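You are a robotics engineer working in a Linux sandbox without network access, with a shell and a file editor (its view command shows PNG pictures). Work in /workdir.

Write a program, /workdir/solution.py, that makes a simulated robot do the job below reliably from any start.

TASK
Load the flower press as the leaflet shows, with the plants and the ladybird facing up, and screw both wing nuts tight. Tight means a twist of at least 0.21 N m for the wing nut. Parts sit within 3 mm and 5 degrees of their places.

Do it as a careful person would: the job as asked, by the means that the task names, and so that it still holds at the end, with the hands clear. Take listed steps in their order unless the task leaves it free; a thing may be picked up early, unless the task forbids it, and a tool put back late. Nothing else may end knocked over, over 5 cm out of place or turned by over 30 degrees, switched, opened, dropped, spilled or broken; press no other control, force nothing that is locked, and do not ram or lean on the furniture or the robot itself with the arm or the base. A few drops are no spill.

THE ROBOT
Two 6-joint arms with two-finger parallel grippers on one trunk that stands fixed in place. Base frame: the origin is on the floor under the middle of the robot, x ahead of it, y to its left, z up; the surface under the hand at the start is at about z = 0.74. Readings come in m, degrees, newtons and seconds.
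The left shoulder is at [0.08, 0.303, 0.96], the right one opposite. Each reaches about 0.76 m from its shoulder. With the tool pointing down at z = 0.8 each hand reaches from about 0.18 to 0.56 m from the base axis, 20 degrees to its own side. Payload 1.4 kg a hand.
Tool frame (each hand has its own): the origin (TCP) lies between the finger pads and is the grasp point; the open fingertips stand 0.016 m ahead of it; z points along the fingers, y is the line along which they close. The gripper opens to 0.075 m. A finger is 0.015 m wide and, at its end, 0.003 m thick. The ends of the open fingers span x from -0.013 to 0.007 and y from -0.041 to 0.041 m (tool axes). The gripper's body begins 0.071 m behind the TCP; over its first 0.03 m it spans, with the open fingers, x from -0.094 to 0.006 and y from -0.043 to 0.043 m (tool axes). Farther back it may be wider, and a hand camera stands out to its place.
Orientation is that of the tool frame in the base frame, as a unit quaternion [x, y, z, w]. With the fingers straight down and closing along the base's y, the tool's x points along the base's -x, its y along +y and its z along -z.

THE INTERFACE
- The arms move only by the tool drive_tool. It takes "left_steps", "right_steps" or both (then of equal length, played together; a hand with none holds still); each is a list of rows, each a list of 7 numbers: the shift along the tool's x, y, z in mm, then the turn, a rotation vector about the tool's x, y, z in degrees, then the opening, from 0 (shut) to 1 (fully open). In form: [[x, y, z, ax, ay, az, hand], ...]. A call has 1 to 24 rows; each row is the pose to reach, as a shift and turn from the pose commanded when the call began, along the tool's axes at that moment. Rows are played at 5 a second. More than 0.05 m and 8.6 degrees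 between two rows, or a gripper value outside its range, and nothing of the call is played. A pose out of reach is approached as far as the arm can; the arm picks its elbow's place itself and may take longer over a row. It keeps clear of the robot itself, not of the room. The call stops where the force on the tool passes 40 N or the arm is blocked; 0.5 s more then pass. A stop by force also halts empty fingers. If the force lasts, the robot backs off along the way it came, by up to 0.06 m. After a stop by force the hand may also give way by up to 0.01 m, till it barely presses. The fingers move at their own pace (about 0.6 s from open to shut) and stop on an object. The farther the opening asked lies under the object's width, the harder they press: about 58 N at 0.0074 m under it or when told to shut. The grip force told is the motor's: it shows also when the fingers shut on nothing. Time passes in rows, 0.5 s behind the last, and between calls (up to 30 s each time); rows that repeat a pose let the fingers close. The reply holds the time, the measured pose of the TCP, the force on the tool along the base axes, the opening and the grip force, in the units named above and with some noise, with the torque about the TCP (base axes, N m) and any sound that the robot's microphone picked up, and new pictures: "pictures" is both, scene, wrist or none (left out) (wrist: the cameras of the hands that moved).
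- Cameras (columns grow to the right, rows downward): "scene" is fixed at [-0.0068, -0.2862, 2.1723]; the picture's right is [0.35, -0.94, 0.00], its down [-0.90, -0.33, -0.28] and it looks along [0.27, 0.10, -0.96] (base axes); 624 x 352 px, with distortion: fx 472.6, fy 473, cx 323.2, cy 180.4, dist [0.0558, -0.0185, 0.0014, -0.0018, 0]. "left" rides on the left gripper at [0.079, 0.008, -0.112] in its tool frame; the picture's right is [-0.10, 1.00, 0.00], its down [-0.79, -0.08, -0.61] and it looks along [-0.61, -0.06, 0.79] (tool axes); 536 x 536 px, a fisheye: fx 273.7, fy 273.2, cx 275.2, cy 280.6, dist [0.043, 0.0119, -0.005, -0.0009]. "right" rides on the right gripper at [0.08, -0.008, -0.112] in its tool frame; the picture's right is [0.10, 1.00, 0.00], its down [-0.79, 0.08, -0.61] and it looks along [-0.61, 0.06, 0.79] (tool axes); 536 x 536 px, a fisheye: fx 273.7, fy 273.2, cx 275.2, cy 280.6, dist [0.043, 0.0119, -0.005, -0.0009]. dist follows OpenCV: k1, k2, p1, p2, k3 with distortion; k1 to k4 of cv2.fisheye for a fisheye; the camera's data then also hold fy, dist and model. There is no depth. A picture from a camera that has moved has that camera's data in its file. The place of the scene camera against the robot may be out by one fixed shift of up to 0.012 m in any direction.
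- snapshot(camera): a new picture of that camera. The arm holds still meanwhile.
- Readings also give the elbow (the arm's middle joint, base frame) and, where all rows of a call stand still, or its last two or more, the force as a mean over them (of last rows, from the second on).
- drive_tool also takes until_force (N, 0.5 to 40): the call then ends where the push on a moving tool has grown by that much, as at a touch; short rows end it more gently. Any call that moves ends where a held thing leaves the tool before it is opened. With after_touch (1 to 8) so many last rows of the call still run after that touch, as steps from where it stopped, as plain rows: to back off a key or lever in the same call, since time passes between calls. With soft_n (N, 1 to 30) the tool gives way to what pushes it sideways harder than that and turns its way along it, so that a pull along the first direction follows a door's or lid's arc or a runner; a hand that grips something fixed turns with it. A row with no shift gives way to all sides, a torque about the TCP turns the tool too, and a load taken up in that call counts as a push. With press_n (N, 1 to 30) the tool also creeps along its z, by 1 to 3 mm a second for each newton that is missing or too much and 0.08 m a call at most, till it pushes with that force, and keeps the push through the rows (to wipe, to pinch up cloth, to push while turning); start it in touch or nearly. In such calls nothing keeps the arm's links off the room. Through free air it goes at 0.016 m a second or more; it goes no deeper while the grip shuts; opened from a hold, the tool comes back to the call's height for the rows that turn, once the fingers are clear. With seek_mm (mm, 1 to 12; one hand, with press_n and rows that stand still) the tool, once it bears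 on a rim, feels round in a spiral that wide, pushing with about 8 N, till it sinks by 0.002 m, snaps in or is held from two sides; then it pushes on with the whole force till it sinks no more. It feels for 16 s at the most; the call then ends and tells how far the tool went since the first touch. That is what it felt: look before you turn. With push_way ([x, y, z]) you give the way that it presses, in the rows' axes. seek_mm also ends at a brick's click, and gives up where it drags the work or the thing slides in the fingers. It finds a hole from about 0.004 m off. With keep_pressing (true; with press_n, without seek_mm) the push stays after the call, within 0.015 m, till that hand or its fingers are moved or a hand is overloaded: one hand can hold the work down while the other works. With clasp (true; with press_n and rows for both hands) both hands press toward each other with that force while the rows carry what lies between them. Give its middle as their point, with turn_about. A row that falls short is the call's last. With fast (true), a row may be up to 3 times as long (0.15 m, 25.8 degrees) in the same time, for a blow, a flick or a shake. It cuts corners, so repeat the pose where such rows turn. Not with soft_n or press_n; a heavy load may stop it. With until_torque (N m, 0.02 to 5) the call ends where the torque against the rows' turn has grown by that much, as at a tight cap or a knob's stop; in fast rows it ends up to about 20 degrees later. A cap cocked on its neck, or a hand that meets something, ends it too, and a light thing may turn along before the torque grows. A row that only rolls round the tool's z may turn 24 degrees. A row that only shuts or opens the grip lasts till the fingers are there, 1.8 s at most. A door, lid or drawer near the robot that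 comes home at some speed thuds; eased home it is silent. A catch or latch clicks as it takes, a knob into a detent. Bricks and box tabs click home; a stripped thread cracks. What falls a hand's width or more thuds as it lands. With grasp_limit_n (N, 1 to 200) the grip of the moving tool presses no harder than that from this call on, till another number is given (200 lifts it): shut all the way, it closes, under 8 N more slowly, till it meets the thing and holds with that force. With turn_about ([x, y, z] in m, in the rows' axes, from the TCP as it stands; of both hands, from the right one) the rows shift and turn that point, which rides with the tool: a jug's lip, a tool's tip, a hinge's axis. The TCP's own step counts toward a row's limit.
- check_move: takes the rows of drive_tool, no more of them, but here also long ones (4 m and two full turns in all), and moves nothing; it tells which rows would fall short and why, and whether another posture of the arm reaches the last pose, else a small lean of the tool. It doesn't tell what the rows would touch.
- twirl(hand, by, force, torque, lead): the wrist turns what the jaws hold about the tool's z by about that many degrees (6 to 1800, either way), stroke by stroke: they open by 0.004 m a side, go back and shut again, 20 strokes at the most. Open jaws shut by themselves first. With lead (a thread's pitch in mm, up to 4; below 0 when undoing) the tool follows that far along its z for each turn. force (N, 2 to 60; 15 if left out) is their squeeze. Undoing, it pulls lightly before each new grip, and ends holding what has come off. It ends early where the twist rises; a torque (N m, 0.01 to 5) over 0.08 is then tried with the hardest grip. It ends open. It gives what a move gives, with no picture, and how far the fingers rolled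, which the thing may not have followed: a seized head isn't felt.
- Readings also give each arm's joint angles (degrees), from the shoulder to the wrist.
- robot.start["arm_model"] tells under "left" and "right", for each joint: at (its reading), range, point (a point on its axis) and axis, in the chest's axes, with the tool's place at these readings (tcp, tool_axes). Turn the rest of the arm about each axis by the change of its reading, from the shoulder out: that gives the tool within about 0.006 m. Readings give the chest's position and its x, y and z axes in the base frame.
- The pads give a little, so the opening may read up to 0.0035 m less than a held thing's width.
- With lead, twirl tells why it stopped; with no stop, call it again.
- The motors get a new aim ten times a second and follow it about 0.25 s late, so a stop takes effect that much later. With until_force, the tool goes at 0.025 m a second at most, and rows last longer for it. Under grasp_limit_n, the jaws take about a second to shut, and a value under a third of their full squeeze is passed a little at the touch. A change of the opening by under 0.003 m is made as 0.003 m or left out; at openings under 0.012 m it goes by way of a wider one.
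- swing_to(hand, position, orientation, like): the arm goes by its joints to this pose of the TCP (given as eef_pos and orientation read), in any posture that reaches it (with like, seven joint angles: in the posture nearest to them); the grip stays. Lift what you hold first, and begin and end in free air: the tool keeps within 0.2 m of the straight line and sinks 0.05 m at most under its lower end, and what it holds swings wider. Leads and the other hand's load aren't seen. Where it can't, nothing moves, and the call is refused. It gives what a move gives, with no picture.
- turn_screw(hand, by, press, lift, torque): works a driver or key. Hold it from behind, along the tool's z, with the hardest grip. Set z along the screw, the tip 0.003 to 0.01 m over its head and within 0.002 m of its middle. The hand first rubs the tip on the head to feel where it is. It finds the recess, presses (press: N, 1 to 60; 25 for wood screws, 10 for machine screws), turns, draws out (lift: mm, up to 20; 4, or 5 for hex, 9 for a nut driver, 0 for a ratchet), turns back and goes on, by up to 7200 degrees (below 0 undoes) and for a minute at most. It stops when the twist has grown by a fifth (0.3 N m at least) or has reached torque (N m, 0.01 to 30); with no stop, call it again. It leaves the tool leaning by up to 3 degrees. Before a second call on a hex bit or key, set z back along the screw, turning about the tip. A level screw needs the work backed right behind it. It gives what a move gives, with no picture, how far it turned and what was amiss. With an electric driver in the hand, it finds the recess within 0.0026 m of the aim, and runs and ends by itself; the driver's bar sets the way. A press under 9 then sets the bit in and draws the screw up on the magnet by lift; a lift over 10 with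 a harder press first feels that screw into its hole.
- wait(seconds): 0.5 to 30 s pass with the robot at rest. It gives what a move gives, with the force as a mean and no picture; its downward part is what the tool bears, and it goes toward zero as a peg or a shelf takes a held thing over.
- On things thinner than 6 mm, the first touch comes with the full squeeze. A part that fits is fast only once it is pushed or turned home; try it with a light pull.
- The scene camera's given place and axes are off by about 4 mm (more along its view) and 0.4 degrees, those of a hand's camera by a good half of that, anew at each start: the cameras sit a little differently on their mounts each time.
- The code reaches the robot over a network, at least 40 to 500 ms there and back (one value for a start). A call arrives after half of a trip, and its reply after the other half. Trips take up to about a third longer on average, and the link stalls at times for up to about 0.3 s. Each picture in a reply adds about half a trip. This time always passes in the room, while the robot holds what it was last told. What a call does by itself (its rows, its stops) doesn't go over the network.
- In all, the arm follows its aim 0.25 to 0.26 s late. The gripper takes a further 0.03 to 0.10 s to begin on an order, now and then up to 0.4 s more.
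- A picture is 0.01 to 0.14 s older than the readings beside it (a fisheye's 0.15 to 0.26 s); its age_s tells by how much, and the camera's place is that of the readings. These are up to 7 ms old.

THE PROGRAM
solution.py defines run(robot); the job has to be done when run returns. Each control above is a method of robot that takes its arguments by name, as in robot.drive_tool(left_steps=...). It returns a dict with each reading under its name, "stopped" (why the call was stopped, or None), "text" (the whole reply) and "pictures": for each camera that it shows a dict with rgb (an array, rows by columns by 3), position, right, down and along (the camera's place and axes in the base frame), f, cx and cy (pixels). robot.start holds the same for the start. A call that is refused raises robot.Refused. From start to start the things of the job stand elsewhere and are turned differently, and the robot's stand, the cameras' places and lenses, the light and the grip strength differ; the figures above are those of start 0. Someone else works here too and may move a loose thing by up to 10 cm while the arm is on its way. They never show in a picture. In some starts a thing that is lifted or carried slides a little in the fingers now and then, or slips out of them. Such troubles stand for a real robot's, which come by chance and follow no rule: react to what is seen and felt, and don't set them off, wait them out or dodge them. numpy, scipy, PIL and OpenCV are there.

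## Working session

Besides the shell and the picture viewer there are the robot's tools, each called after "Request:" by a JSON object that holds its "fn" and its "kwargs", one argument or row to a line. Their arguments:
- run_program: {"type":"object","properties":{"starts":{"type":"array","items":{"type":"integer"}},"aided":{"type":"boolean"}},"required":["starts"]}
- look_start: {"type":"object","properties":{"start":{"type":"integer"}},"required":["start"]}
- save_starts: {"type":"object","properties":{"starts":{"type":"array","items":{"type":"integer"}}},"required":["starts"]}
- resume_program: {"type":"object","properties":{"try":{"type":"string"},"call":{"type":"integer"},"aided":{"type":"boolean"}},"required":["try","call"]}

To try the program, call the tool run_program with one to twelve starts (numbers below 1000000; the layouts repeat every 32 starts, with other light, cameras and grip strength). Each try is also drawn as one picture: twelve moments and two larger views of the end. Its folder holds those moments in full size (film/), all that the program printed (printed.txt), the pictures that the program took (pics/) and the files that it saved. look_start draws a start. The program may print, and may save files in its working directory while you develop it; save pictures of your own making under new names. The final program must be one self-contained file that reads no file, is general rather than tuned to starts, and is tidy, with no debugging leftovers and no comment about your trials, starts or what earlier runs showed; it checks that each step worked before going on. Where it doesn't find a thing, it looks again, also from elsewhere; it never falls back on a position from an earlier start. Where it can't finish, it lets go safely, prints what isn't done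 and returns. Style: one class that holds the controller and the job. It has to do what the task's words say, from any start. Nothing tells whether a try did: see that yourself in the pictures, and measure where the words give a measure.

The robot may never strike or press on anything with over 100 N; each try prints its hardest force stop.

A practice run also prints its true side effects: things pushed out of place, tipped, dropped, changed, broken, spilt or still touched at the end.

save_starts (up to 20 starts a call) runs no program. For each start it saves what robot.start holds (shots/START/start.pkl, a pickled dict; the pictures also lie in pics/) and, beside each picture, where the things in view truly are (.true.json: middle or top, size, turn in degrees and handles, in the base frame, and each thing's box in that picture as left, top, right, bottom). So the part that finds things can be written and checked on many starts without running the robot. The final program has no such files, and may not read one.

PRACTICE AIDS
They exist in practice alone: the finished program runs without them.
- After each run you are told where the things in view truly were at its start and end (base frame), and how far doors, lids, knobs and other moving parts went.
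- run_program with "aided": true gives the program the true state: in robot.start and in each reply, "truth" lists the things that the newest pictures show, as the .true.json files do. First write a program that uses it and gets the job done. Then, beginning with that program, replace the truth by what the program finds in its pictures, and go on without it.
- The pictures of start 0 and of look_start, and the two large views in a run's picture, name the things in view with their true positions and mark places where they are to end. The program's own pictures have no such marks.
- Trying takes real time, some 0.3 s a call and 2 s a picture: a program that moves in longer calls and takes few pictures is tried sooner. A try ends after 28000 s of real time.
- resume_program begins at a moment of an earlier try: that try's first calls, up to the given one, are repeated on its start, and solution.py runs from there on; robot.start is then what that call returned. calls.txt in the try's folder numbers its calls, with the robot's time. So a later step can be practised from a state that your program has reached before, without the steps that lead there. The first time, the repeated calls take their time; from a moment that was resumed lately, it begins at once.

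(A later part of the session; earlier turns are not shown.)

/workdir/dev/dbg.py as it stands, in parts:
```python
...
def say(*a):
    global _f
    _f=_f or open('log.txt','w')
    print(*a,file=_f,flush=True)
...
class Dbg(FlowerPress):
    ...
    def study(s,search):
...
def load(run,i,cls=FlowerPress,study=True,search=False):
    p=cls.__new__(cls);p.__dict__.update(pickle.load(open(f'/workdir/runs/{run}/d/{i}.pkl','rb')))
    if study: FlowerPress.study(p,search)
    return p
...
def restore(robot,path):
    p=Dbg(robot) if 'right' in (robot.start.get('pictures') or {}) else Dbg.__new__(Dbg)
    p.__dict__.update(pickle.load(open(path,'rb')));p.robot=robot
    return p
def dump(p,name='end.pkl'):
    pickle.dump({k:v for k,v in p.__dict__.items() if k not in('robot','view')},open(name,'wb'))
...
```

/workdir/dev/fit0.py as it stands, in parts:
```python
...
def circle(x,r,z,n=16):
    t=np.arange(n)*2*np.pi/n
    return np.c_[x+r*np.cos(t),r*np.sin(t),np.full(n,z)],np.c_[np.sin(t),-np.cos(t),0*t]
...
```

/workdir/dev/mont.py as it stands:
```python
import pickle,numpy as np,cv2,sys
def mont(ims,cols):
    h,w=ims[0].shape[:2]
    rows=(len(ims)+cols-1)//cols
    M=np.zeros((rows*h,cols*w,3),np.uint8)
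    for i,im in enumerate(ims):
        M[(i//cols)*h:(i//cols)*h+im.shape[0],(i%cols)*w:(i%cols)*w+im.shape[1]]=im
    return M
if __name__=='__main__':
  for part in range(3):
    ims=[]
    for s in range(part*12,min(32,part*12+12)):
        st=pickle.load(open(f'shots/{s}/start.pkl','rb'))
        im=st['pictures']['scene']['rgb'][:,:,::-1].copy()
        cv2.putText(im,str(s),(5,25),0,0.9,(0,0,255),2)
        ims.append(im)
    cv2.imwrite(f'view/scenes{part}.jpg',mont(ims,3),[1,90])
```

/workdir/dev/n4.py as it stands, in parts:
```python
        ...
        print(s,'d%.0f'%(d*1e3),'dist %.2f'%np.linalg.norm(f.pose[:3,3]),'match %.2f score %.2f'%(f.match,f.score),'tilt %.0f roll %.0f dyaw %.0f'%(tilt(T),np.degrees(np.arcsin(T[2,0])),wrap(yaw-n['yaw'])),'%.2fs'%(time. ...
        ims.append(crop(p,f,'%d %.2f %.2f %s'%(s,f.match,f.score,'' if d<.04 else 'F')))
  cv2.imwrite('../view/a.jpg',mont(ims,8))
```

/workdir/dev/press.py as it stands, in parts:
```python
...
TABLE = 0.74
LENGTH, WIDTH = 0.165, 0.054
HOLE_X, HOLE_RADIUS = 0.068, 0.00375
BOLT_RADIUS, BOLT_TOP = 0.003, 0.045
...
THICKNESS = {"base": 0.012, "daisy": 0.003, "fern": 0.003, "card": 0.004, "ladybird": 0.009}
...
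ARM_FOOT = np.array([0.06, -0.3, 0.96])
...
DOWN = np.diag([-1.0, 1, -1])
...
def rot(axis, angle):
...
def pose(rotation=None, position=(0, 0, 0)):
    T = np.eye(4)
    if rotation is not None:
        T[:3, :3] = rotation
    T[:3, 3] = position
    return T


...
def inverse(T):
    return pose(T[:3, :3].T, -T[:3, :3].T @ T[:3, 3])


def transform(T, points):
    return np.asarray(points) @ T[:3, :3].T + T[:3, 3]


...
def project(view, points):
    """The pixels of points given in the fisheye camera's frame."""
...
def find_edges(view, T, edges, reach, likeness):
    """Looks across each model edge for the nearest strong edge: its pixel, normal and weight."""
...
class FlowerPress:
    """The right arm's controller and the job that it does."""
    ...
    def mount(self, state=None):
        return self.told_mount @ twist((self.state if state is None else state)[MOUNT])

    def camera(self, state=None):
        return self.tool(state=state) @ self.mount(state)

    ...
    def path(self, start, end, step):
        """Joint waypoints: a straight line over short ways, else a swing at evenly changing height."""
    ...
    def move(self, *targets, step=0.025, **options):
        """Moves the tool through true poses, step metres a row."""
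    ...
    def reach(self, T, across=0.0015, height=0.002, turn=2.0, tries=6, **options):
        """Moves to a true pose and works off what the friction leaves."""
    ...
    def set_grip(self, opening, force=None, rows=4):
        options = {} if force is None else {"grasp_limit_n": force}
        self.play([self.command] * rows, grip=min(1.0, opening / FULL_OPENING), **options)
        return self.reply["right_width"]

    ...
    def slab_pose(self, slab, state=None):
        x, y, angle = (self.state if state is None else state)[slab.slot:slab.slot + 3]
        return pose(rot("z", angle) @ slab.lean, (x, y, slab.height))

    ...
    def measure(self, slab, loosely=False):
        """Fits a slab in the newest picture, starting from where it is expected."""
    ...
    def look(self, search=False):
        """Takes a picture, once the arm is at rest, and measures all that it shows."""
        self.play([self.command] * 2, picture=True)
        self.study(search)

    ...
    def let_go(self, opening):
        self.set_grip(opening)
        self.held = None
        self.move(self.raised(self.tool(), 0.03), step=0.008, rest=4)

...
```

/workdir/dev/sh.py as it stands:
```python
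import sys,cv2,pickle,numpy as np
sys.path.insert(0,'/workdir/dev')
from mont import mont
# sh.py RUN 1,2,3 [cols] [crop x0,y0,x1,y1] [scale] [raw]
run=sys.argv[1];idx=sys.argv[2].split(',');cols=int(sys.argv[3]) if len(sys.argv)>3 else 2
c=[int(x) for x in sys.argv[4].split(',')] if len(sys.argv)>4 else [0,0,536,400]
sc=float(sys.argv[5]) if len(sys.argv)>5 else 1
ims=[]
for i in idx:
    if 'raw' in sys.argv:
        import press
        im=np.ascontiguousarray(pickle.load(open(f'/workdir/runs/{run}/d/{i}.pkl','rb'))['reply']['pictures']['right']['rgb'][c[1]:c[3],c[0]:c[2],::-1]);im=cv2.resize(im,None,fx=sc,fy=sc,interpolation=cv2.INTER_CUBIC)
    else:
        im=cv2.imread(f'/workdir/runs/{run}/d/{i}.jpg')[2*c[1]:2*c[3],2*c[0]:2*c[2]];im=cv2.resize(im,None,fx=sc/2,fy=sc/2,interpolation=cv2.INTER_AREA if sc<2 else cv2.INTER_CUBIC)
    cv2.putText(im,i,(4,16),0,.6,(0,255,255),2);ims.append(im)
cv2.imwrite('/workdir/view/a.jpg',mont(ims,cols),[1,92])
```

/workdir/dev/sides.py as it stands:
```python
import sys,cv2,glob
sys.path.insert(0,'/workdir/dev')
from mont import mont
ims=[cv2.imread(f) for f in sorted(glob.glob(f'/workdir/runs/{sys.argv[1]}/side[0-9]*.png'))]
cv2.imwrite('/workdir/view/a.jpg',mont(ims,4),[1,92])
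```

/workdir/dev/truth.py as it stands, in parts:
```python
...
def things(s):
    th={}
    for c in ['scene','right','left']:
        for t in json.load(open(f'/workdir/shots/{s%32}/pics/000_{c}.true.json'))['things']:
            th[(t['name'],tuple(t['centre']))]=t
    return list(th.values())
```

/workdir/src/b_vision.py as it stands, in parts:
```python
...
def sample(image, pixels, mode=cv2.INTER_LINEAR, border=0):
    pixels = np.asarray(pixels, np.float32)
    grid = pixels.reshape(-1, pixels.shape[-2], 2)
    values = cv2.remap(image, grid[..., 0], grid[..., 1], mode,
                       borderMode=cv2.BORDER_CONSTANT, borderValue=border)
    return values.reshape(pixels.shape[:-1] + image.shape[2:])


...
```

```bash
cd /workdir; cut -c1-260 runs/024_start0/log.txt | grep -v "^left\|^chest"; python dev/sides.py 024_start0
```

```text
Traceback (most recent call last):
  File "solution.py", line 17, in run
    left_to(robot,B,-70,.10);side(robot,B,'+2.5')
    ~~~~~~~^^^^^^^^^^^^^^^^^
  File "/workdir/dev/dbg.py", line 68, in left_to
    r=robot.swing_to(hand='left',position=[*map(float,P+[0,0,.06])],orientation=[*map(float,q)])
Refused: it found no way there; nothing moved

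    nut (317.1 -601.8 746.3 | h3.1 tilt 90.1 roll -20.3) False 0
    base (431.2 -284.0 740.0 | h-14.59 rx0.00 ry-0.00)
   off [-0.53 -0.99  1.27 -3.18 -1.46 -2.97] sag [ 0.00  0.13  0.01  0.57  0.94  0.00] play [-0.15 -0.03 -0.02 -0.03 -0.08 -0.01] 
   mount [-0.22 -0.14 -0.04 -0.92  0.14  1.23] +- [ 0.08  0.18  0.22  0.64  0.63  0.82] h -0.8 lag [-0.25 -1.39 -0.75 -0.61 -0.58 -0.46] [ 0.31  0.99  0.60  0.39  0.81  0.55]Traceback (most recent call last):
  File "/workdir/dev/sides.py", line 5, in <module>
    cv2.imwrite('/workdir/view/a.jpg',mont(ims,4),[1,92])
                                      ~~~~^^^^^^^
  File "/workdir/dev/mont.py", line 3, in mont
    h,w=ims[0].shape[:2]
        ~~~^^^
IndexError: list index out of range
```

View /workdir/view/a.jpg

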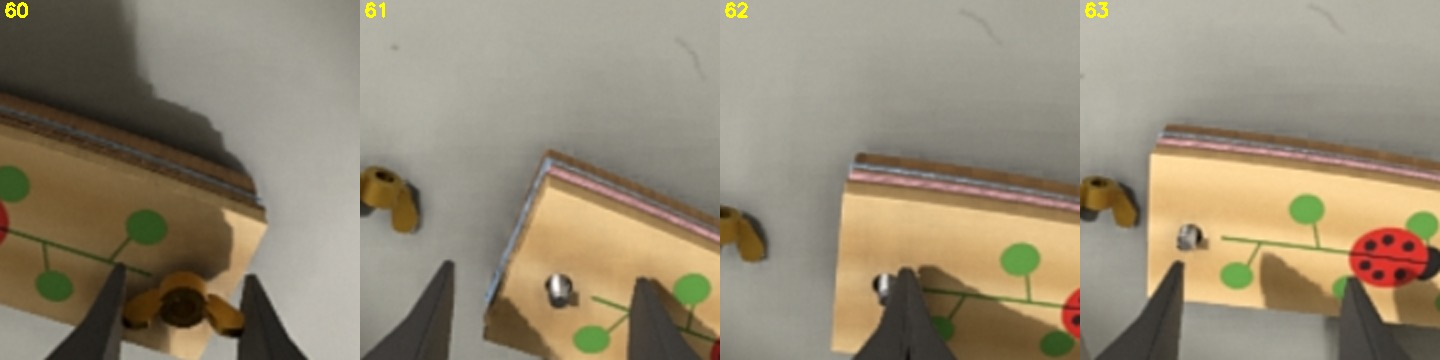

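```bash
cd /workdir; python - <<'E'
import json,glob
n=0
for f in sorted(glob.glob('shots/*/pics/*right*.true.json'))[:12]:
    d=json.load(open(f))
    L=d if isinstance(d,list) else d.get('things',d)
    for t in L:
        if 'nut' in json.dumps(t) and n<8: print(f[:10],t);n+=1
E
cat runs/024_start0/printed.txt | tail -5; ls runs/024_start0
```

```text
shots/0/pi {'name': 'wing nut', 'centre': [0.588, -0.135, 0.747], 'size': [0.033, 0.014, 0.018], 'yaw': -91.0, 'tilt': 90, 'foot_top_z': [0.74, 0.754]}
shots/0/pi {'name': 'wing nut', 'centre': [0.302, -0.557, 0.747], 'size': [0.033, 0.014, 0.018], 'yaw': -14.0, 'tilt': 90, 'foot_top_z': [0.74, 0.754], 'box': [94, 104, 119, 136]}
shots/1/pi {'name': 'wing nut', 'centre': [0.285, -0.207, 0.747], 'size': [0.033, 0.014, 0.018], 'yaw': 81.0, 'tilt': 90, 'foot_top_z': [0.74, 0.754], 'box': [395, 151, 421, 173]}
shots/1/pi {'name': 'wing nut', 'centre': [0.3, -0.582, 0.747], 'size': [0.033, 0.014, 0.018], 'yaw': -177.0, 'tilt': 90, 'foot_top_z': [0.74, 0.754], 'box': [91, 120, 116, 151]}
shots/10/p {'name': 'wing nut', 'centre': [0.525, -0.23, 0.747], 'size': [0.033, 0.014, 0.018], 'yaw': 141.0, 'tilt': 90, 'foot_top_z': [0.74, 0.754]}
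shots/10/p {'name': 'wing nut', 'centre': [0.579, -0.272, 0.747], 'size': [0.033, 0.014, 0.018], 'yaw': -179.0, 'tilt': 90, 'foot_top_z': [0.74, 0.754], 'box': [313, 325, 325, 337]}
shots/11/p {'name': 'wing nut', 'centre': [0.336, -0.318, 0.747], 'size': [0.033, 0.014, 0.018], 'yaw': 147.0, 'tilt': 90, 'foot_top_z': [0.74, 0.754], 'box': [283, 233, 302, 252]}
shots/11/p {'name': 'wing nut', 'centre': [0.418, -0.345, 0.747], 'size': [0.033, 0.014, 0.018], 'yaw': -178.0, 'tilt': 90, 'foot_top_z': [0.74, 0.754], 'box': [259, 277, 271, 294]}
Refused: it found no way there; nothing moved

['daisy', 'card', 'fern', 'card', 'ladybird'] 234 59
calls.txt
end.pkl
film
film.png
log.txt
pics
printed.txt
solution.py
```

```bash
cd /workdir; cat >> dev/dbg.py <<'E'
def true_nuts(reply,base=[None]):
    L=reply.get('truth') or []
    for t in L:
        if t['name']=='flower press base': base[0]=t
    out=[]
    if base[0] is None: return out
    b=base[0];B=pose(rot('z',b['yaw']),(*b['centre'][:2],TABLE))
    for t in L:
        if t['name']=='wing nut':
            c=np.array(t['centre']);bolts=transform(B,[(-HOLE_X,0,BOLT_TOP),(HOLE_X,0,BOLT_TOP)]);k=np.linalg.norm(bolts-c,axis=1).argmin()
            if np.linalg.norm(bolts[k]-c)<.06: out.append('TRUE dxy %s foot %.0f top %.0f yaw %s tilt %s base %s %s'%((c-bolts[k])[:2]*1e3,1e3*(t['foot_top_z'][0]-.785),1e3*(t['foot_top_z'][1]-.785),t['yaw'],t.get('tilt'),b['centre'][:2],b['yaw']))
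    return out
E
cat > solution.py <<'E'
import sys;sys.path.insert(0,'/workdir/dev')
from dbg import *
import traceback,time
def run(robot):
    p=restore(robot,'/workdir/runs/022_start0/mid.pkl')
    p.verbose=False
    try:
        nut=p.held;K=[1.0]
        def bolt(): return transform(p.slab_pose(p.base),[-HOLE_X,0,BOLT_TOP])
        def incam():
            T=nut.in_camera.copy();T[:3,3]*=K[0];return T
        def target(h,yaw):
            held=p.mount()@incam()
            R=rot('z',yaw)@DOWN
            return pose(R,bolt()+[0,0,h]-R@held[:3,3])
        def rep(): say('nut-bolt',((p.camera()@incam())[:3,3]-bolt())*1e3,p.reply.get('right_mean force'),*true_nuts(p.reply))
        for h,yaw in ((.012,91),(.0075,45),(.0122,0),(.0087,-45),(.0135,-90),(.012,91)):
            p.move(target(h,yaw),step=.004);p.look();rep()
        K[0]=.97
        yaw=91
        p.reach(target(.002,yaw),.0005,.002,2,step=.003);p.look();rep()
        for h in (0,-.002,-.004,-.006):
            p.move(target(h,yaw),step=.001,learn=False);p.look();rep()
        for k in range(3):
            p.move(*[target(-.005,yaw-60*k-a) for a in range(10,61,10)],learn=False);p.look();rep()
        dump(p,'mid.pkl')
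        p.set_grip(.044);p.look();rep()
        p.let_go(.044);p.look();rep()
    except Exception:
        say(traceback.format_exc());print(traceback.format_exc()[-300:])
    dump(p);print(p.stack,p.calls,p.n)
E
```

```text
(no output)
```

Request:
{"fn": "resume_program", "kwargs": {
  "try": "022_start0",
  "call": 234,
  "aided": true
}}

```text
start 0: the program ran to its end; ended at 684 s after 43 calls; force stops 0; side effects: none; picture: runs/025_start0/film.png
truly, at the start (base frame, m): flower press base middle [0.423, -0.284, 0.762], turned 166.0 degrees; daisy blotter middle [0.424, -0.038, 0.753], turned -100.0 degrees; corrugated card middle [0.411, -0.466, 0.754], turned -79.0 degrees; fern blotter middle [0.5, -0.449, 0.753], turned -79.0 degrees; corrugated card middle [0.335, -0.022, 0.754], turned -100.0 degrees; ladybird board middle [0.512, -0.054, 0.756], turned -100.0 degrees; wing nut middle [0.588, -0.135, 0.747], turned -91.0 degrees; wing nut middle [0.302, -0.557, 0.747], turned -14.0 degrees; stubby screwdriver middle [0.283, 0.271, 0.792], turned 86.0 degrees; cross screw middle [0.283, 0.33, 0.752], turned 110.0 degrees; cross screw middle [0.283, 0.37, 0.752], turned 90.0 degrees; fittings stand middle [0.283, 0.379, 0.758], turned -90.0 degrees; name plate middle [0.283, 0.475, 0.762], turned -90.0 degrees; dinosaur stand middle [0.414, 0.42, 0.748], turned -90.0 degrees; orange rib middle [0.428, 0.185, 0.793], turned 0.0 degrees; tail spike piece middle [0.382, 0.185, 0.768], turned 0.0 degrees
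truly, at the end (base frame, m): flower press base middle [0.417, -0.304, 0.762], turned 149.0 degrees; daisy blotter middle [0.418, -0.304, 0.755], turned 148.0 degrees; corrugated card middle [0.418, -0.304, 0.759], turned 149.0 degrees; fern blotter middle [0.418, -0.304, 0.762], turned 149.0 degrees; corrugated card middle [0.417, -0.305, 0.766], turned 149.0 degrees; ladybird board middle [0.417, -0.304, 0.772], turned 149.0 degrees; wing nut middle [0.359, -0.269, 0.791], turned -179.0 degrees; wing nut middle [0.311, -0.608, 0.746], turned 5.0 degrees; stubby screwdriver middle [0.283, 0.271, 0.792], turned 86.0 degrees; cross screw middle [0.283, 0.33, 0.752], turned 110.0 degrees; cross screw middle [0.283, 0.37, 0.752], turned 90.0 degrees; fittings stand middle [0.283, 0.379, 0.758], turned -90.0 degrees; name plate middle [0.283, 0.475, 0.762], turned -90.0 degrees; drying rest middle [0.455, -0.458, 0.746], turned -79.0 degrees; dinosaur stand middle [0.414, 0.42, 0.748], turned -90.0 degrees; drying rest middle [0.423, -0.038, 0.746], turned -100.0 degrees
['daisy', 'card', 'fern', 'card', 'ladybird'] 277 75
```

```bash
cd /workdir; R=$(ls -d runs/* | tail -1); echo $R; cut -c1-220 $R/log.txt | sed 's/world.*//'
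```

```text
runs/025_start0
   in tool (6.8 0.4 -23.3 | h-89.6 tilt 1.0 roll -0.3) 
PIC 60 call 236 base:True(0.80,1) nut:True(1.00,76)
nut-bolt [  0.76   0.43  12.72] [0.37, 1.2, -2.39] TRUE dxy [ 0.98 -1.45] foot 18 top 36 yaw 1.0 tilt 0 base [0.424, -0.283] 166.0
   in tool (6.8 0.4 -23.4 | h-89.6 tilt 1.0 roll -0.4) 
PIC 61 call 239 base:False(0.58,-1) nut:True(1.00,79)
nut-bolt [-0.32  1.09  8.36] [-4.02, -0.26, 0.49] TRUE dxy [-2.02 -0.45] foot 13 top 31 yaw -45.0 tilt 0 base [0.424, -0.283] 166.0
   in tool (6.4 0.3 -22.8 | h-89.9 tilt 1.2 roll 0.2) 
PIC 62 call 242 base:True(1.00,1) nut:True(0.92,80)
nut-bolt [  0.20   0.77  14.16] [4.03, 0.91, -1.3] TRUE dxy [-2.02  0.55] foot 19 top 37 yaw -90.0 tilt 1 base [0.424, -0.283] 166.0
   in tool (6.6 0.3 -23.0 | h-89.9 tilt 0.6 roll -0.1) 
PIC 63 call 245 base:True(1.00,0) nut:True(0.95,86)
nut-bolt [ 1.61  0.23  9.12] [4.06, 0.61, -1.18] TRUE dxy [-1.02  1.55] foot 14 top 32 yaw -135.0 tilt 1 base [0.424, -0.283] 166.0
   in tool (6.0 0.3 -22.3 | h-89.4 tilt 1.3 roll -0.3) 
PIC 64 call 248 base:True(0.99,4) nut:True(0.98,86)
nut-bolt [ 1.18 -0.04 14.24] [3.19, 0.59, -0.92] TRUE dxy [ 0.98  2.55] foot 19 top 37 yaw -180.0 tilt 0 base [0.424, -0.283] 166.0
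   in tool (6.3 0.4 -22.7 | h-89.5 tilt 1.5 roll -0.4) 
PIC 65 call 254 base:True(0.74,1) nut:True(1.00,77)
nut-bolt [ 1.47 -2.39 12.61] [3.66, 0.49, -1.33] TRUE dxy [ 0.98 -4.45] foot 17 top 36 yaw 1.0 tilt 0 base [0.424, -0.283] 166.0
   in tool (6.6 0.3 -23.1 | h-90.0 tilt 0.4 roll -0.0) 
PIC 66 call 258 base:True(0.90,4) nut:True(0.95,74)
nut-bolt [-0.59  0.14  0.36] [1.17, 0.46, -0.13] TRUE dxy [-1.02  0.55] foot 1 top 20 yaw 1.0 tilt 1 base [0.424, -0.283] 166.0
   in tool (6.8 0.3 -23.4 | h-89.6 tilt 0.5 roll -0.4) 
PIC 67 call 260 base:True(0.97,0) nut:True(0.95,74)
nut-bolt [-0.54  0.08  0.06] [-3.23, -0.82, 1.3] TRUE dxy [-1.02  0.55] foot 1 top 20 yaw 1.0 tilt 0 base [0.424, -0.283] 166.0
   in tool (6.8 0.3 -23.5 | h-90.1 tilt 0.5 roll -0.0) 
PIC 68 call 262 base:False(0.62,-1) nut:True(0.97,77)
nut-bolt [ 1.14  0.45 -1.31] [-0.24, 0.35, 1.73] TRUE dxy [ 0.98  0.55] foot 0 top 18 yaw 1.0 tilt 1 base [0.424, -0.283] 166.0
   in tool (6.4 0.4 -24.2 | h-90.8 tilt 1.5 roll 0.1) 
PIC 69 call 264 base:False(0.69,-1) nut:True(0.93,78)
nut-bolt [ 0.40 -0.26 -3.68] [-1.59, 0.33, 4.44] TRUE dxy [-0.02  0.55] foot -2 top 16 yaw 1.0 tilt 0 base [0.425, -0.283] 166.0
   in tool (6.4 0.4 -24.2 | h-91.0 tilt 1.5 roll 0.1) 
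PIC 70 call 266 base:False(0.67,-1) nut:True(0.93,76)
nut-bolt [ 0.89 -0.07 -3.69] [-3.69, -0.87, 2.91] TRUE dxy [-0.02  0.55] foot -2 top 16 yaw 1.0 tilt 0 base [0.425, -0.283] 166.0
   in tool (6.4 0.5 -24.4 | h-91.0 tilt 1.6 roll -0.1) 
PIC 71 call 268 base:True(0.81,1) nut:True(0.90,83)
nut-bolt [ 0.78  0.20 -4.14] [-3.19, 0.03, 1.6] TRUE dxy [-0.02  0.55] foot -2 top 16 yaw -58.0 tilt 0 base [0.425, -0.283] 166.0
   in tool (6.5 0.3 -24.3 | h-90.2 tilt 1.8 roll -0.4) 
PIC 72 call 270 base:True(1.00,1) nut:True(0.95,87)
nut-bolt [ 1.26  0.62 -3.89] [3.95, 0.38, -0.35] TRUE dxy [-0.32 -0.60] foot -3 top 16 yaw -119.0 tilt 1 base [0.425, -0.282] 165.0
   in tool (5.3 0.4 -22.9 | h-89.7 tilt 3.6 roll -1.2) 
PIC 73 call 272 base:False(0.24,-1) nut:True(0.86,85)
nut-bolt [ 1.75 -1.42 -2.41] [3.87, -0.04, -0.3] TRUE dxy [ 0.29 -0.02] foot -3 top 16 yaw -179.0 tilt 1 base [0.417, -0.304] 149.0
   in tool (4.7 0.7 -22.0 | h-89.6 tilt 2.0 roll -0.6) 
PIC 74 call 274 base:False(0.26,-1) nut:True(0.92,82)
nut-bolt [ 1.93 -0.76 -2.04] [3.91, 0.23, -1.21] TRUE dxy [ 0.29 -0.02] foot -3 top 15 yaw -179.0 tilt 0 base [0.417, -0.304] 149.0
PIC 75 call 277 base:False(0.32,-1)
nut-bolt [ 1.86 -0.76 28.46] [-0.3, 0.72, -2.73] TRUE dxy [ 0.29 -0.02] foot -3 top 15 yaw -179.0 tilt 0 base [0.417, -0.304] 149.0
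```

```bash
cd /workdir; cat dev/truth.py | head -40; python - <<'E'
import json,glob
d=json.load(open(glob.glob('shots/0/pics/*scene*.true.json')[0]))
L=d if isinstance(d,list) else d.get('things',d)
print([(t['name'],t['size']) for t in L])
E
```

```text
import json
def things(s):
    th={}
    for c in ['scene','right','left']:
        for t in json.load(open(f'/workdir/shots/{s%32}/pics/000_{c}.true.json'))['things']:
            th[(t['name'],tuple(t['centre']))]=t
    return list(th.values())
[('flower press base', [0.165, 0.054, 0.045]), ('daisy blotter', [0.165, 0.054, 0.003]), ('corrugated card', [0.165, 0.054, 0.004]), ('fern blotter', [0.165, 0.054, 0.003]), ('corrugated card', [0.165, 0.054, 0.004]), ('ladybird board', [0.165, 0.054, 0.009]), ('wing nut', [0.033, 0.014, 0.018]), ('wing nut', [0.033, 0.014, 0.018]), ('stubby screwdriver', [0.095, 0.036, 0.033]), ('cross screw', [0.009, 0.009, 0.016]), ('cross screw', [0.009, 0.009, 0.016]), ('fittings stand', [0.272, 0.049, 0.036]), ('name plate', [0.096, 0.022, 0.004]), ('dinosaur stand', [0.2, 0.122, 0.016]), ('orange rib', [0.005, 0.058, 0.098]), ('tail spike piece', [0.005, 0.054, 0.048])]
```

```bash
cd /workdir; cat > dev/lay.py <<'E'
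import sys;sys.path.insert(0,'/workdir/dev')
from press import *
from truth import things
from mont import mont
ims=[]
for s in range(32):
    im=np.full((230,290,3),255,np.uint8)
    px=lambda P:np.round(np.c_[(0.22-P[:,1])*310,(0.78-P[:,0])*310+10]).astype(np.int32)
    for r in (.3,.5): cv2.circle(im,tuple(px(ARM_FOOT[None])[0].tolist()),int(r*310),(200,200,200),1)
    for t in things(s):
        T=pose(rot('z',t['yaw']),t['centre']);a,b=t['size'][0]/2,t['size'][1]/2
        c={'flower press base':(0,0,200),'wing nut':(0,150,200)}.get(t['name'],(0,150,0) if t['size'][0]==.165 else (120,120,120))
        cv2.polylines(im,[px(transform(T,[(a,b,0),(a,-b,0),(-a,-b,0),(-a,b,0)]))],True,c,2 if c!=(120,120,120) else 1)
        if t['name']=='flower press base':
            r=sorted(np.hypot(*(transform(T,[(-HOLE_X,0,0),(HOLE_X,0,0)])-ARM_FOOT)[:,:2].T))
    cv2.putText(im,'%d  %.2f %.2f'%(s,*r),(4,14),0,.45,(0,0,0),1);cv2.rectangle(im,(0,0),(289,229),(0,0,0));ims.append(im)
cv2.imwrite('/workdir/view/a.jpg',mont(ims,6),[1,90])
E
python dev/lay.py
```

```text
(no output)
```

View /workdir/view/a.jpg

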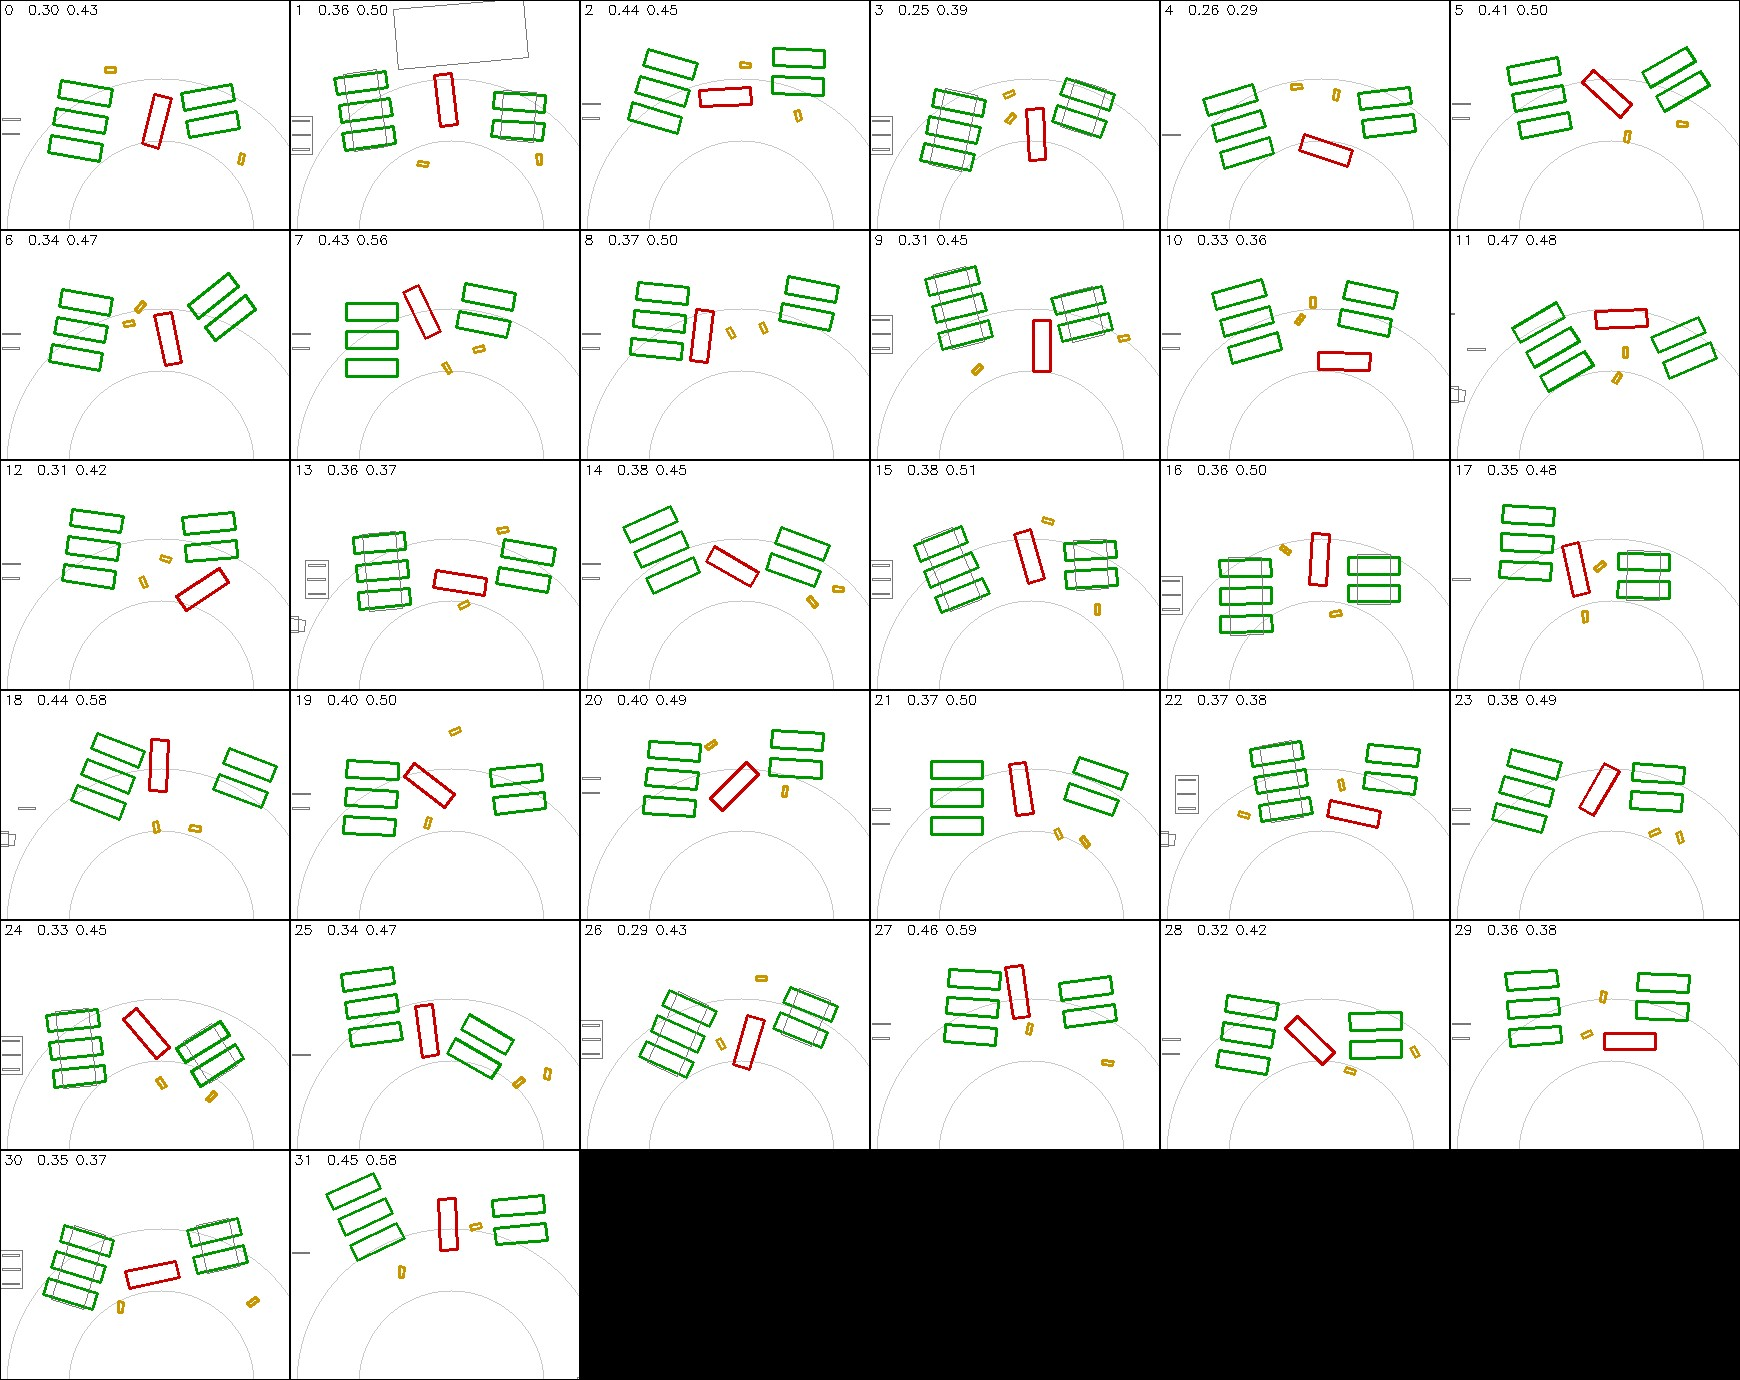

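```bash
cd /workdir; python - <<'E'
import sys;sys.path.insert(0,'/workdir/dev')
from dbg import *
for i in (60,75):
    p=load('025_start0',i,study=False)
    for t in p.reply['truth']: print(i,{k:v for k,v in t.items() if k!='box'})
print(p.reply.keys())
E
tail -3 runs/025_start0/calls.txt | cut -c1-300
```

```text
60 {'name': 'flower press base', 'centre': [0.424, -0.283, 0.762], 'size': [0.165, 0.054, 0.045], 'yaw': 166.0, 'tilt': 0, 'foot_top_z': [0.74, 0.785]}
60 {'name': 'daisy blotter', 'centre': [0.423, -0.283, 0.755], 'size': [0.165, 0.054, 0.003], 'yaw': 165.0, 'tilt': 0, 'foot_top_z': [0.754, 0.757]}
60 {'name': 'corrugated card', 'centre': [0.425, -0.283, 0.759], 'size': [0.165, 0.054, 0.004], 'yaw': 165.0, 'tilt': 0, 'foot_top_z': [0.757, 0.761]}
60 {'name': 'fern blotter', 'centre': [0.424, -0.283, 0.762], 'size': [0.165, 0.054, 0.003], 'yaw': 166.0, 'tilt': 0, 'foot_top_z': [0.761, 0.764]}
60 {'name': 'corrugated card', 'centre': [0.423, -0.283, 0.766], 'size': [0.165, 0.054, 0.004], 'yaw': 166.0, 'tilt': 0, 'foot_top_z': [0.764, 0.768]}
60 {'name': 'ladybird board', 'centre': [0.424, -0.283, 0.772], 'size': [0.165, 0.054, 0.009], 'yaw': 166.0, 'tilt': 0, 'foot_top_z': [0.768, 0.777]}
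60 {'name': 'wing nut', 'centre': [0.359, -0.268, 0.812], 'size': [0.033, 0.014, 0.018], 'yaw': 1.0, 'tilt': 0, 'foot_top_z': [0.803, 0.821]}
60 {'name': 'wing nut', 'centre': [0.311, -0.608, 0.746], 'size': [0.033, 0.014, 0.018], 'yaw': 5.0, 'tilt': 90, 'foot_top_z': [0.735, 0.758]}
60 {'name': 'stubby screwdriver', 'centre': [0.283, 0.271, 0.792], 'size': [0.095, 0.036, 0.033], 'yaw': 86.0, 'tilt': 83, 'foot_top_z': [0.743, 0.841], 'handles': [[0.282, 0.267, 0.818]]}
60 {'name': 'cross screw', 'centre': [0.283, 0.33, 0.752], 'size': [0.009, 0.009, 0.016], 'yaw': 110.0, 'tilt': 0, 'foot_top_z': [0.744, 0.76]}
60 {'name': 'cross screw', 'centre': [0.283, 0.37, 0.752], 'size': [0.009, 0.009, 0.016], 'yaw': 90.0, 'tilt': 0, 'foot_top_z': [0.744, 0.76]}
60 {'name': 'fittings stand', 'centre': [0.283, 0.379, 0.758], 'size': [0.272, 0.049, 0.036], 'yaw': -90.0, 'tilt': 0, 'foot_top_z': [0.74, 0.776]}
60 {'name': 'drying rest', 'centre': [0.455, -0.458, 0.746], 'size': [0.106, 0.16, 0.012], 'yaw': -79.0, 'tilt': 0, 'foot_top_z': [0.74, 0.752]}
60 {'name': 'name plate', 'centre': [0.283, 0.475, 0.762], 'size': [0.096, 0.022, 0.004], 'yaw': -90.0, 'tilt': 0, 'foot_top_z': [0.76, 0.764]}
60 {'name': 'dinosaur stand', 'centre': [0.414, 0.42, 0.748], 'size': [0.2, 0.122, 0.016], 'yaw': -90.0, 'tilt': 0, 'foot_top_z': [0.74, 0.756]}
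60 {'name': 'orange rib', 'centre': [0.428, 0.185, 0.793], 'size': [0.005, 0.058, 0.098], 'yaw': 0.0, 'tilt': 0, 'foot_top_z': [0.744, 0.842]}
75 {'name': 'flower press base', 'centre': [0.417, -0.304, 0.762], 'size': [0.165, 0.054, 0.045], 'yaw': 149.0, 'tilt': 0, 'foot_top_z': [0.74, 0.785]}
75 {'name': 'daisy blotter', 'centre': [0.418, -0.304, 0.755], 'size': [0.165, 0.054, 0.003], 'yaw': 148.0, 'tilt': 0, 'foot_top_z': [0.754, 0.757]}
75 {'name': 'corrugated card', 'centre': [0.418, -0.304, 0.759], 'size': [0.165, 0.054, 0.004], 'yaw': 149.0, 'tilt': 0, 'foot_top_z': [0.757, 0.761]}
75 {'name': 'fern blotter', 'centre': [0.418, -0.304, 0.762], 'size': [0.165, 0.054, 0.003], 'yaw': 149.0, 'tilt': 0, 'foot_top_z': [0.761, 0.764]}
75 {'name': 'corrugated card', 'centre': [0.417, -0.305, 0.766], 'size': [0.165, 0.054, 0.004], 'yaw': 149.0, 'tilt': 0, 'foot_top_z': [0.764, 0.768]}
75 {'name': 'ladybird board', 'centre': [0.417, -0.304, 0.772], 'size': [0.165, 0.054, 0.009], 'yaw': 149.0, 'tilt': 0, 'foot_top_z': [0.768, 0.777]}
75 {'name': 'wing nut', 'centre': [0.359, -0.269, 0.791], 'size': [0.033, 0.014, 0.018], 'yaw': -179.0, 'tilt': 0, 'foot_top_z': [0.782, 0.8]}
75 {'name': 'wing nut', 'centre': [0.311, -0.608, 0.746], 'size': [0.033, 0.014, 0.018], 'yaw': 5.0, 'tilt': 90, 'foot_top_z': [0.735, 0.758]}
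75 {'name': 'stubby screwdriver', 'centre': [0.283, 0.271, 0.792], 'size': [0.095, 0.036, 0.033], 'yaw': 86.0, 'tilt': 83, 'foot_top_z': [0.743, 0.841], 'handles': [[0.282, 0.267, 0.818]]}
75 {'name': 'cross screw', 'centre': [0.283, 0.33, 0.752], 'size': [0.009, 0.009, 0.016], 'yaw': 110.0, 'tilt': 0, 'foot_top_z': [0.744, 0.76]}
75 {'name': 'cross screw', 'centre': [0.283, 0.37, 0.752], 'size': [0.009, 0.009, 0.016], 'yaw': 90.0, 'tilt': 0, 'foot_top_z': [0.744, 0.76]}
75 {'name': 'fittings stand', 'centre': [0.283, 0.379, 0.758], 'size': [0.272, 0.049, 0.036], 'yaw': -90.0, 'tilt': 0, 'foot_top_z': [0.74, 0.776]}
75 {'name': 'name plate', 'centre': [0.283, 0.475, 0.762], 'size': [0.096, 0.022, 0.004], 'yaw': -90.0, 'tilt': 0, 'foot_top_z': [0.76, 0.764]}
75 {'name': 'drying rest', 'centre': [0.455, -0.458, 0.746], 'size': [0.106, 0.16, 0.012], 'yaw': -79.0, 'tilt': 0, 'foot_top_z': [0.74, 0.752]}
75 {'name': 'dinosaur stand', 'centre': [0.414, 0.42, 0.748], 'size': [0.2, 0.122, 0.016], 'yaw': -90.0, 'tilt': 0, 'foot_top_z': [0.74, 0.756]}
75 {'name': 'drying rest', 'centre': [0.423, -0.038, 0.746], 'size': [0.106, 0.25, 0.012], 'yaw': -100.0, 'tilt': 0, 'foot_top_z': [0.74, 0.752]}
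dict_keys(['stopped', 'text', 'time', 'left_eef_pos', 'left_orientation', 'left_contact_force', 'left_mean force', 'left_ft_torque', 'left_width', 'left_grip_force', 'left_joint angles', 'left_elbow', 'right_eef_pos', 'right_orientation', 'right_contact_force', 'right_mean force', 'right_ft_torque', 'right_width', 'right_grip_force', 'right_joint angles', 'right_elbow', "right joints allow a turn about the tool's z of", 'chest position', 'chest axes', 'truth', 'pictures'])
275 679.8 s drive_tool
276 682.3 s drive_tool
277 683.6 s drive_tool
```

View /workdir/runs/025_start0/film.png

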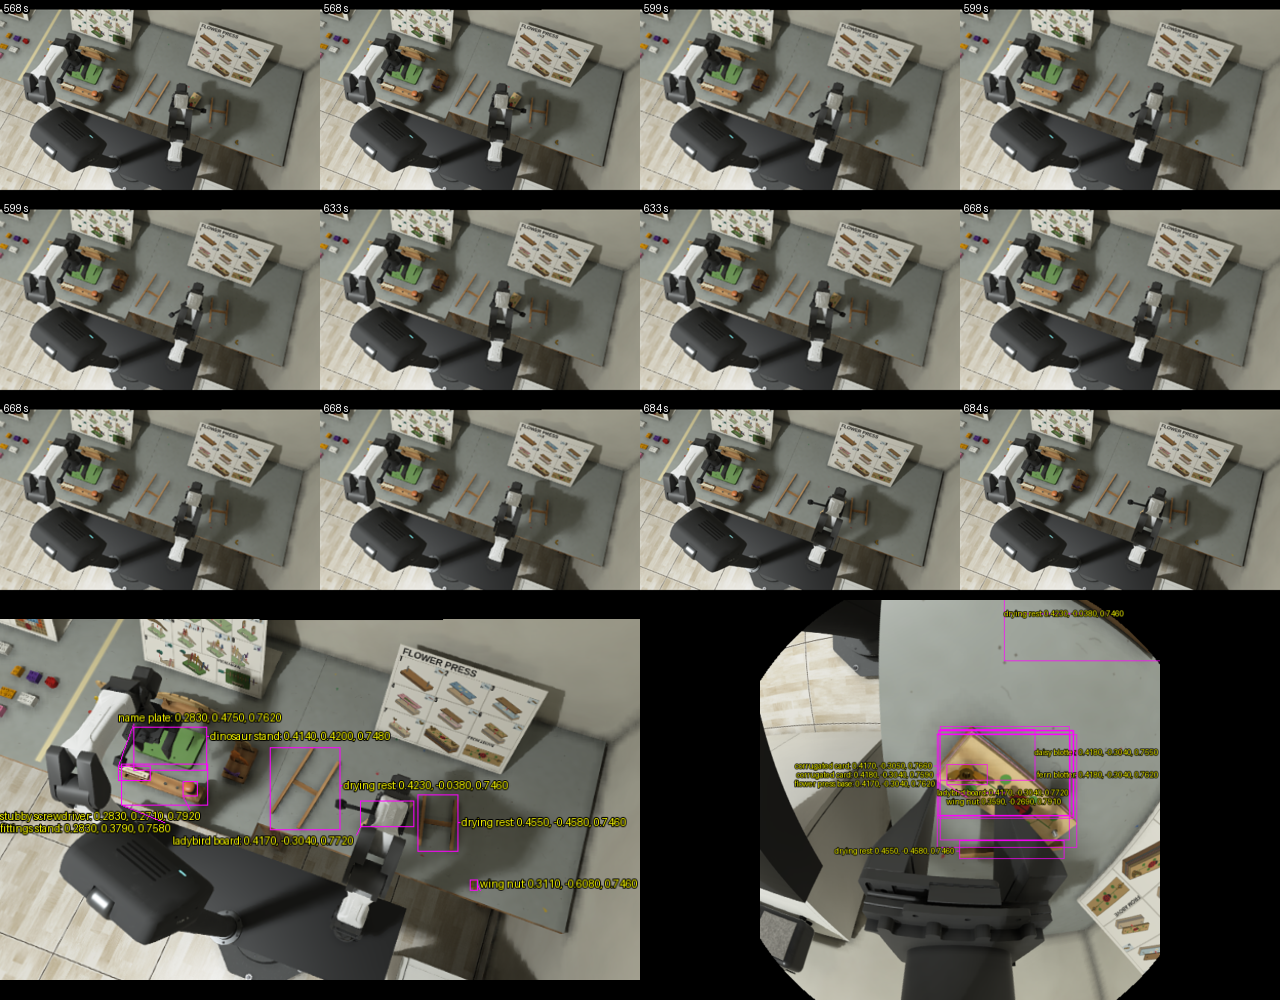

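```bash
cd /workdir; python - <<'E'
import sys;sys.path.insert(0,'/workdir/dev')
from dbg import *
import press
for run in ('017_start0','017_start9'):
  for i in range(1,9):
    p=load(run,i,study=False)
    if p.base is None or p.stack: continue
    FlowerPress.study(p,False);out=[]
    for th in (.012,.013,.014):
        press.THICKNESS['base']=th
        f=p.measure(p.base,loosely=True)
        if f is None: continue
        found,normal,w,seen=find_edges(p.view,f.pose,f.edges,1.5,None)
        e=((found-project(p.view,transform(f.pose,f.edges[:,:3])))*normal).sum(1)[w>.3]
        out.append('%.2f/%.3f z%.1f'%(f.score,np.mean(np.minimum(abs(e),.8)),1e3*((p.view.camera@f.pose)[2,3]-TABLE)))
    press.THICKNESS['base']=.012
    print(run,i,out)
E
python dev/sh.py 017_start0 6,7 2 100,20,436,260 2 raw
```

```text
017_start0 2 ['0.92/0.192 z-4.3', '0.96/0.145 z-7.5', '0.97/0.181 z-8.0']
017_start0 3 ['0.94/0.286 z-0.0', '0.95/0.318 z-0.9', '0.97/0.321 z-1.8']
017_start0 4 []
017_start0 5 ['1.00/0.160 z1.5', '1.00/0.149 z0.5', '1.00/0.152 z-0.1']
017_start0 6 []
017_start9 2 ['0.96/0.421 z-1.5', '0.89/0.336 z-1.6', '0.79/0.218 z-1.2']
017_start9 3 ['0.97/0.197 z0.4', '0.99/0.218 z-0.5', '0.96/0.218 z-1.4']
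017_start9 4 []
017_start9 5 []
017_start9 6 []
017_start9 7 ['0.96/0.268 z-0.8', '0.98/0.161 z-1.8', '0.89/0.315 z-2.3']
017_start9 8 ['0.91/0.195 z0.8', '0.89/0.295 z-0.2', '0.69/0.271 z-2.0']
```

View /workdir/view/a.jpg

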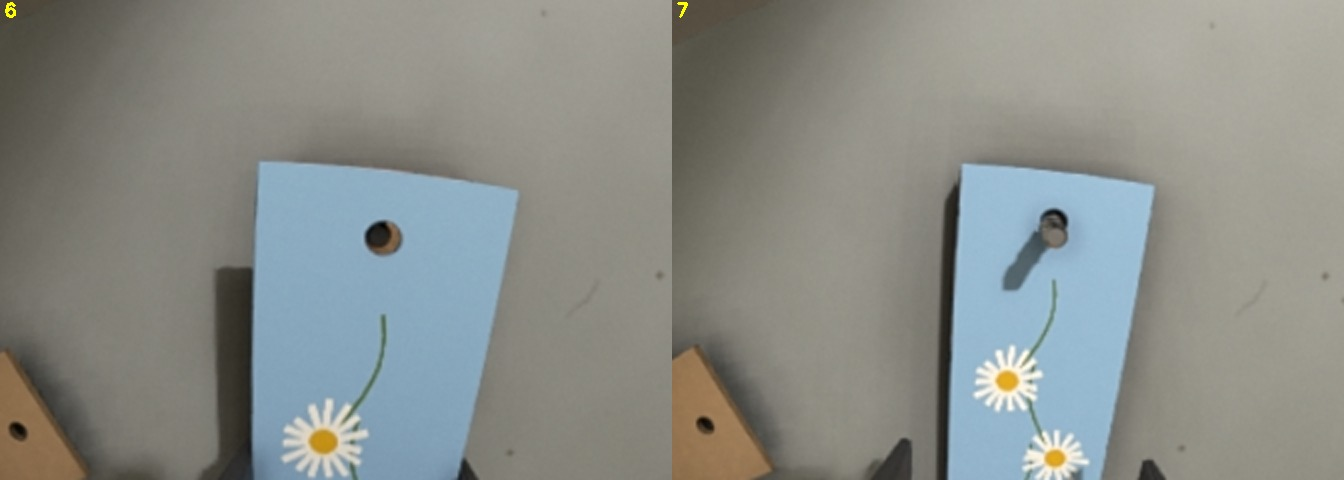

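```bash
cd /workdir; python - <<'E'
import sys;sys.path.insert(0,'/workdir/dev')
from dbg import *
from mont import mont
ims=[]
for run,i in (('017_start0',5),('017_start9',7),('017_start9',8),('017_start0',2)):
    p=load(run,i);f=p.measure(p.base)
    eye=inverse(f.pose)[:3,3];x=HOLE_X*np.sign(eye[0])
    u=project(p.view,transform(f.pose,[x,0,.02])).astype(int)
    rgb=np.pad(p.reply['pictures']['right']['rgb'],((70,70),(70,70),(0,0)))
    ims.append(cv2.resize(np.ascontiguousarray(rgb[u[1]:u[1]+140,u[0]:u[0]+140,::-1]),None,fx=2.6,fy=2.6,interpolation=cv2.INTER_CUBIC));print(eye*1e3)
cv2.imwrite('view/a.jpg',mont(ims,4))
E
```

```text
[-81.86  47.97 186.08]
[ -79.46 -313.80  176.43]
[  33.74 -112.80  192.94]Traceback (most recent call last):
  File "<stdin>", line 10, in <module>
cv2.error: OpenCV(4.12.0) /io/opencv/modules/imgproc/src/resize.cpp:4208: error: (-215:Assertion failed) !ssize.empty() in function 'resize'
```

View /workdir/view/a.jpg

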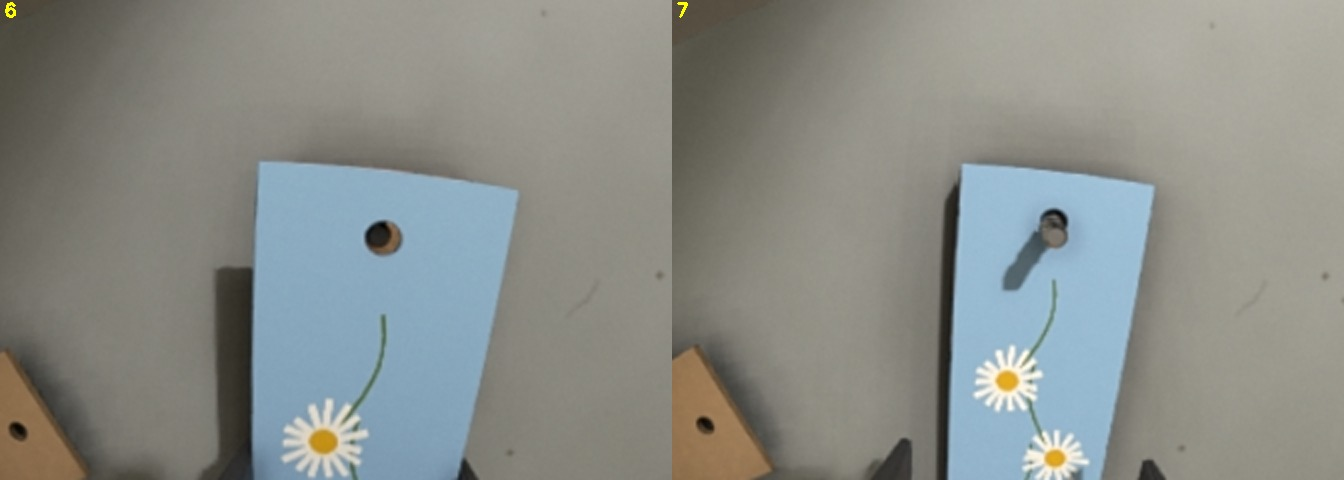

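```bash
cd /workdir; python - <<'E'
import sys;sys.path.insert(0,'/workdir/dev')
from dbg import *
from mont import mont
ims=[]
for run,i in (('017_start9',7),('017_start9',8),('017_start0',5)):
    p=load(run,i);f=p.measure(p.base)
    eye=inverse(f.pose)[:3,3]
    xs,zs=np.meshgrid(np.arange(-.1,.1,.00015),np.arange(.03,-.012,-.00015))
    P=np.dstack([xs,0*xs+np.sign(eye[1])*WIDTH/2,zs])
    im=sample(np.ascontiguousarray(p.reply['pictures']['right']['rgb'][:,:,::-1]),project(p.view,transform(f.pose,P)),cv2.INTER_CUBIC)
    for z in (0,.012,.014): im[int((.03-z)/.00015),::20]=(0,255,0)
    ims.append(im)
cv2.imwrite('view/a.jpg',mont(ims,1))
E
```

```text
(no output)
```

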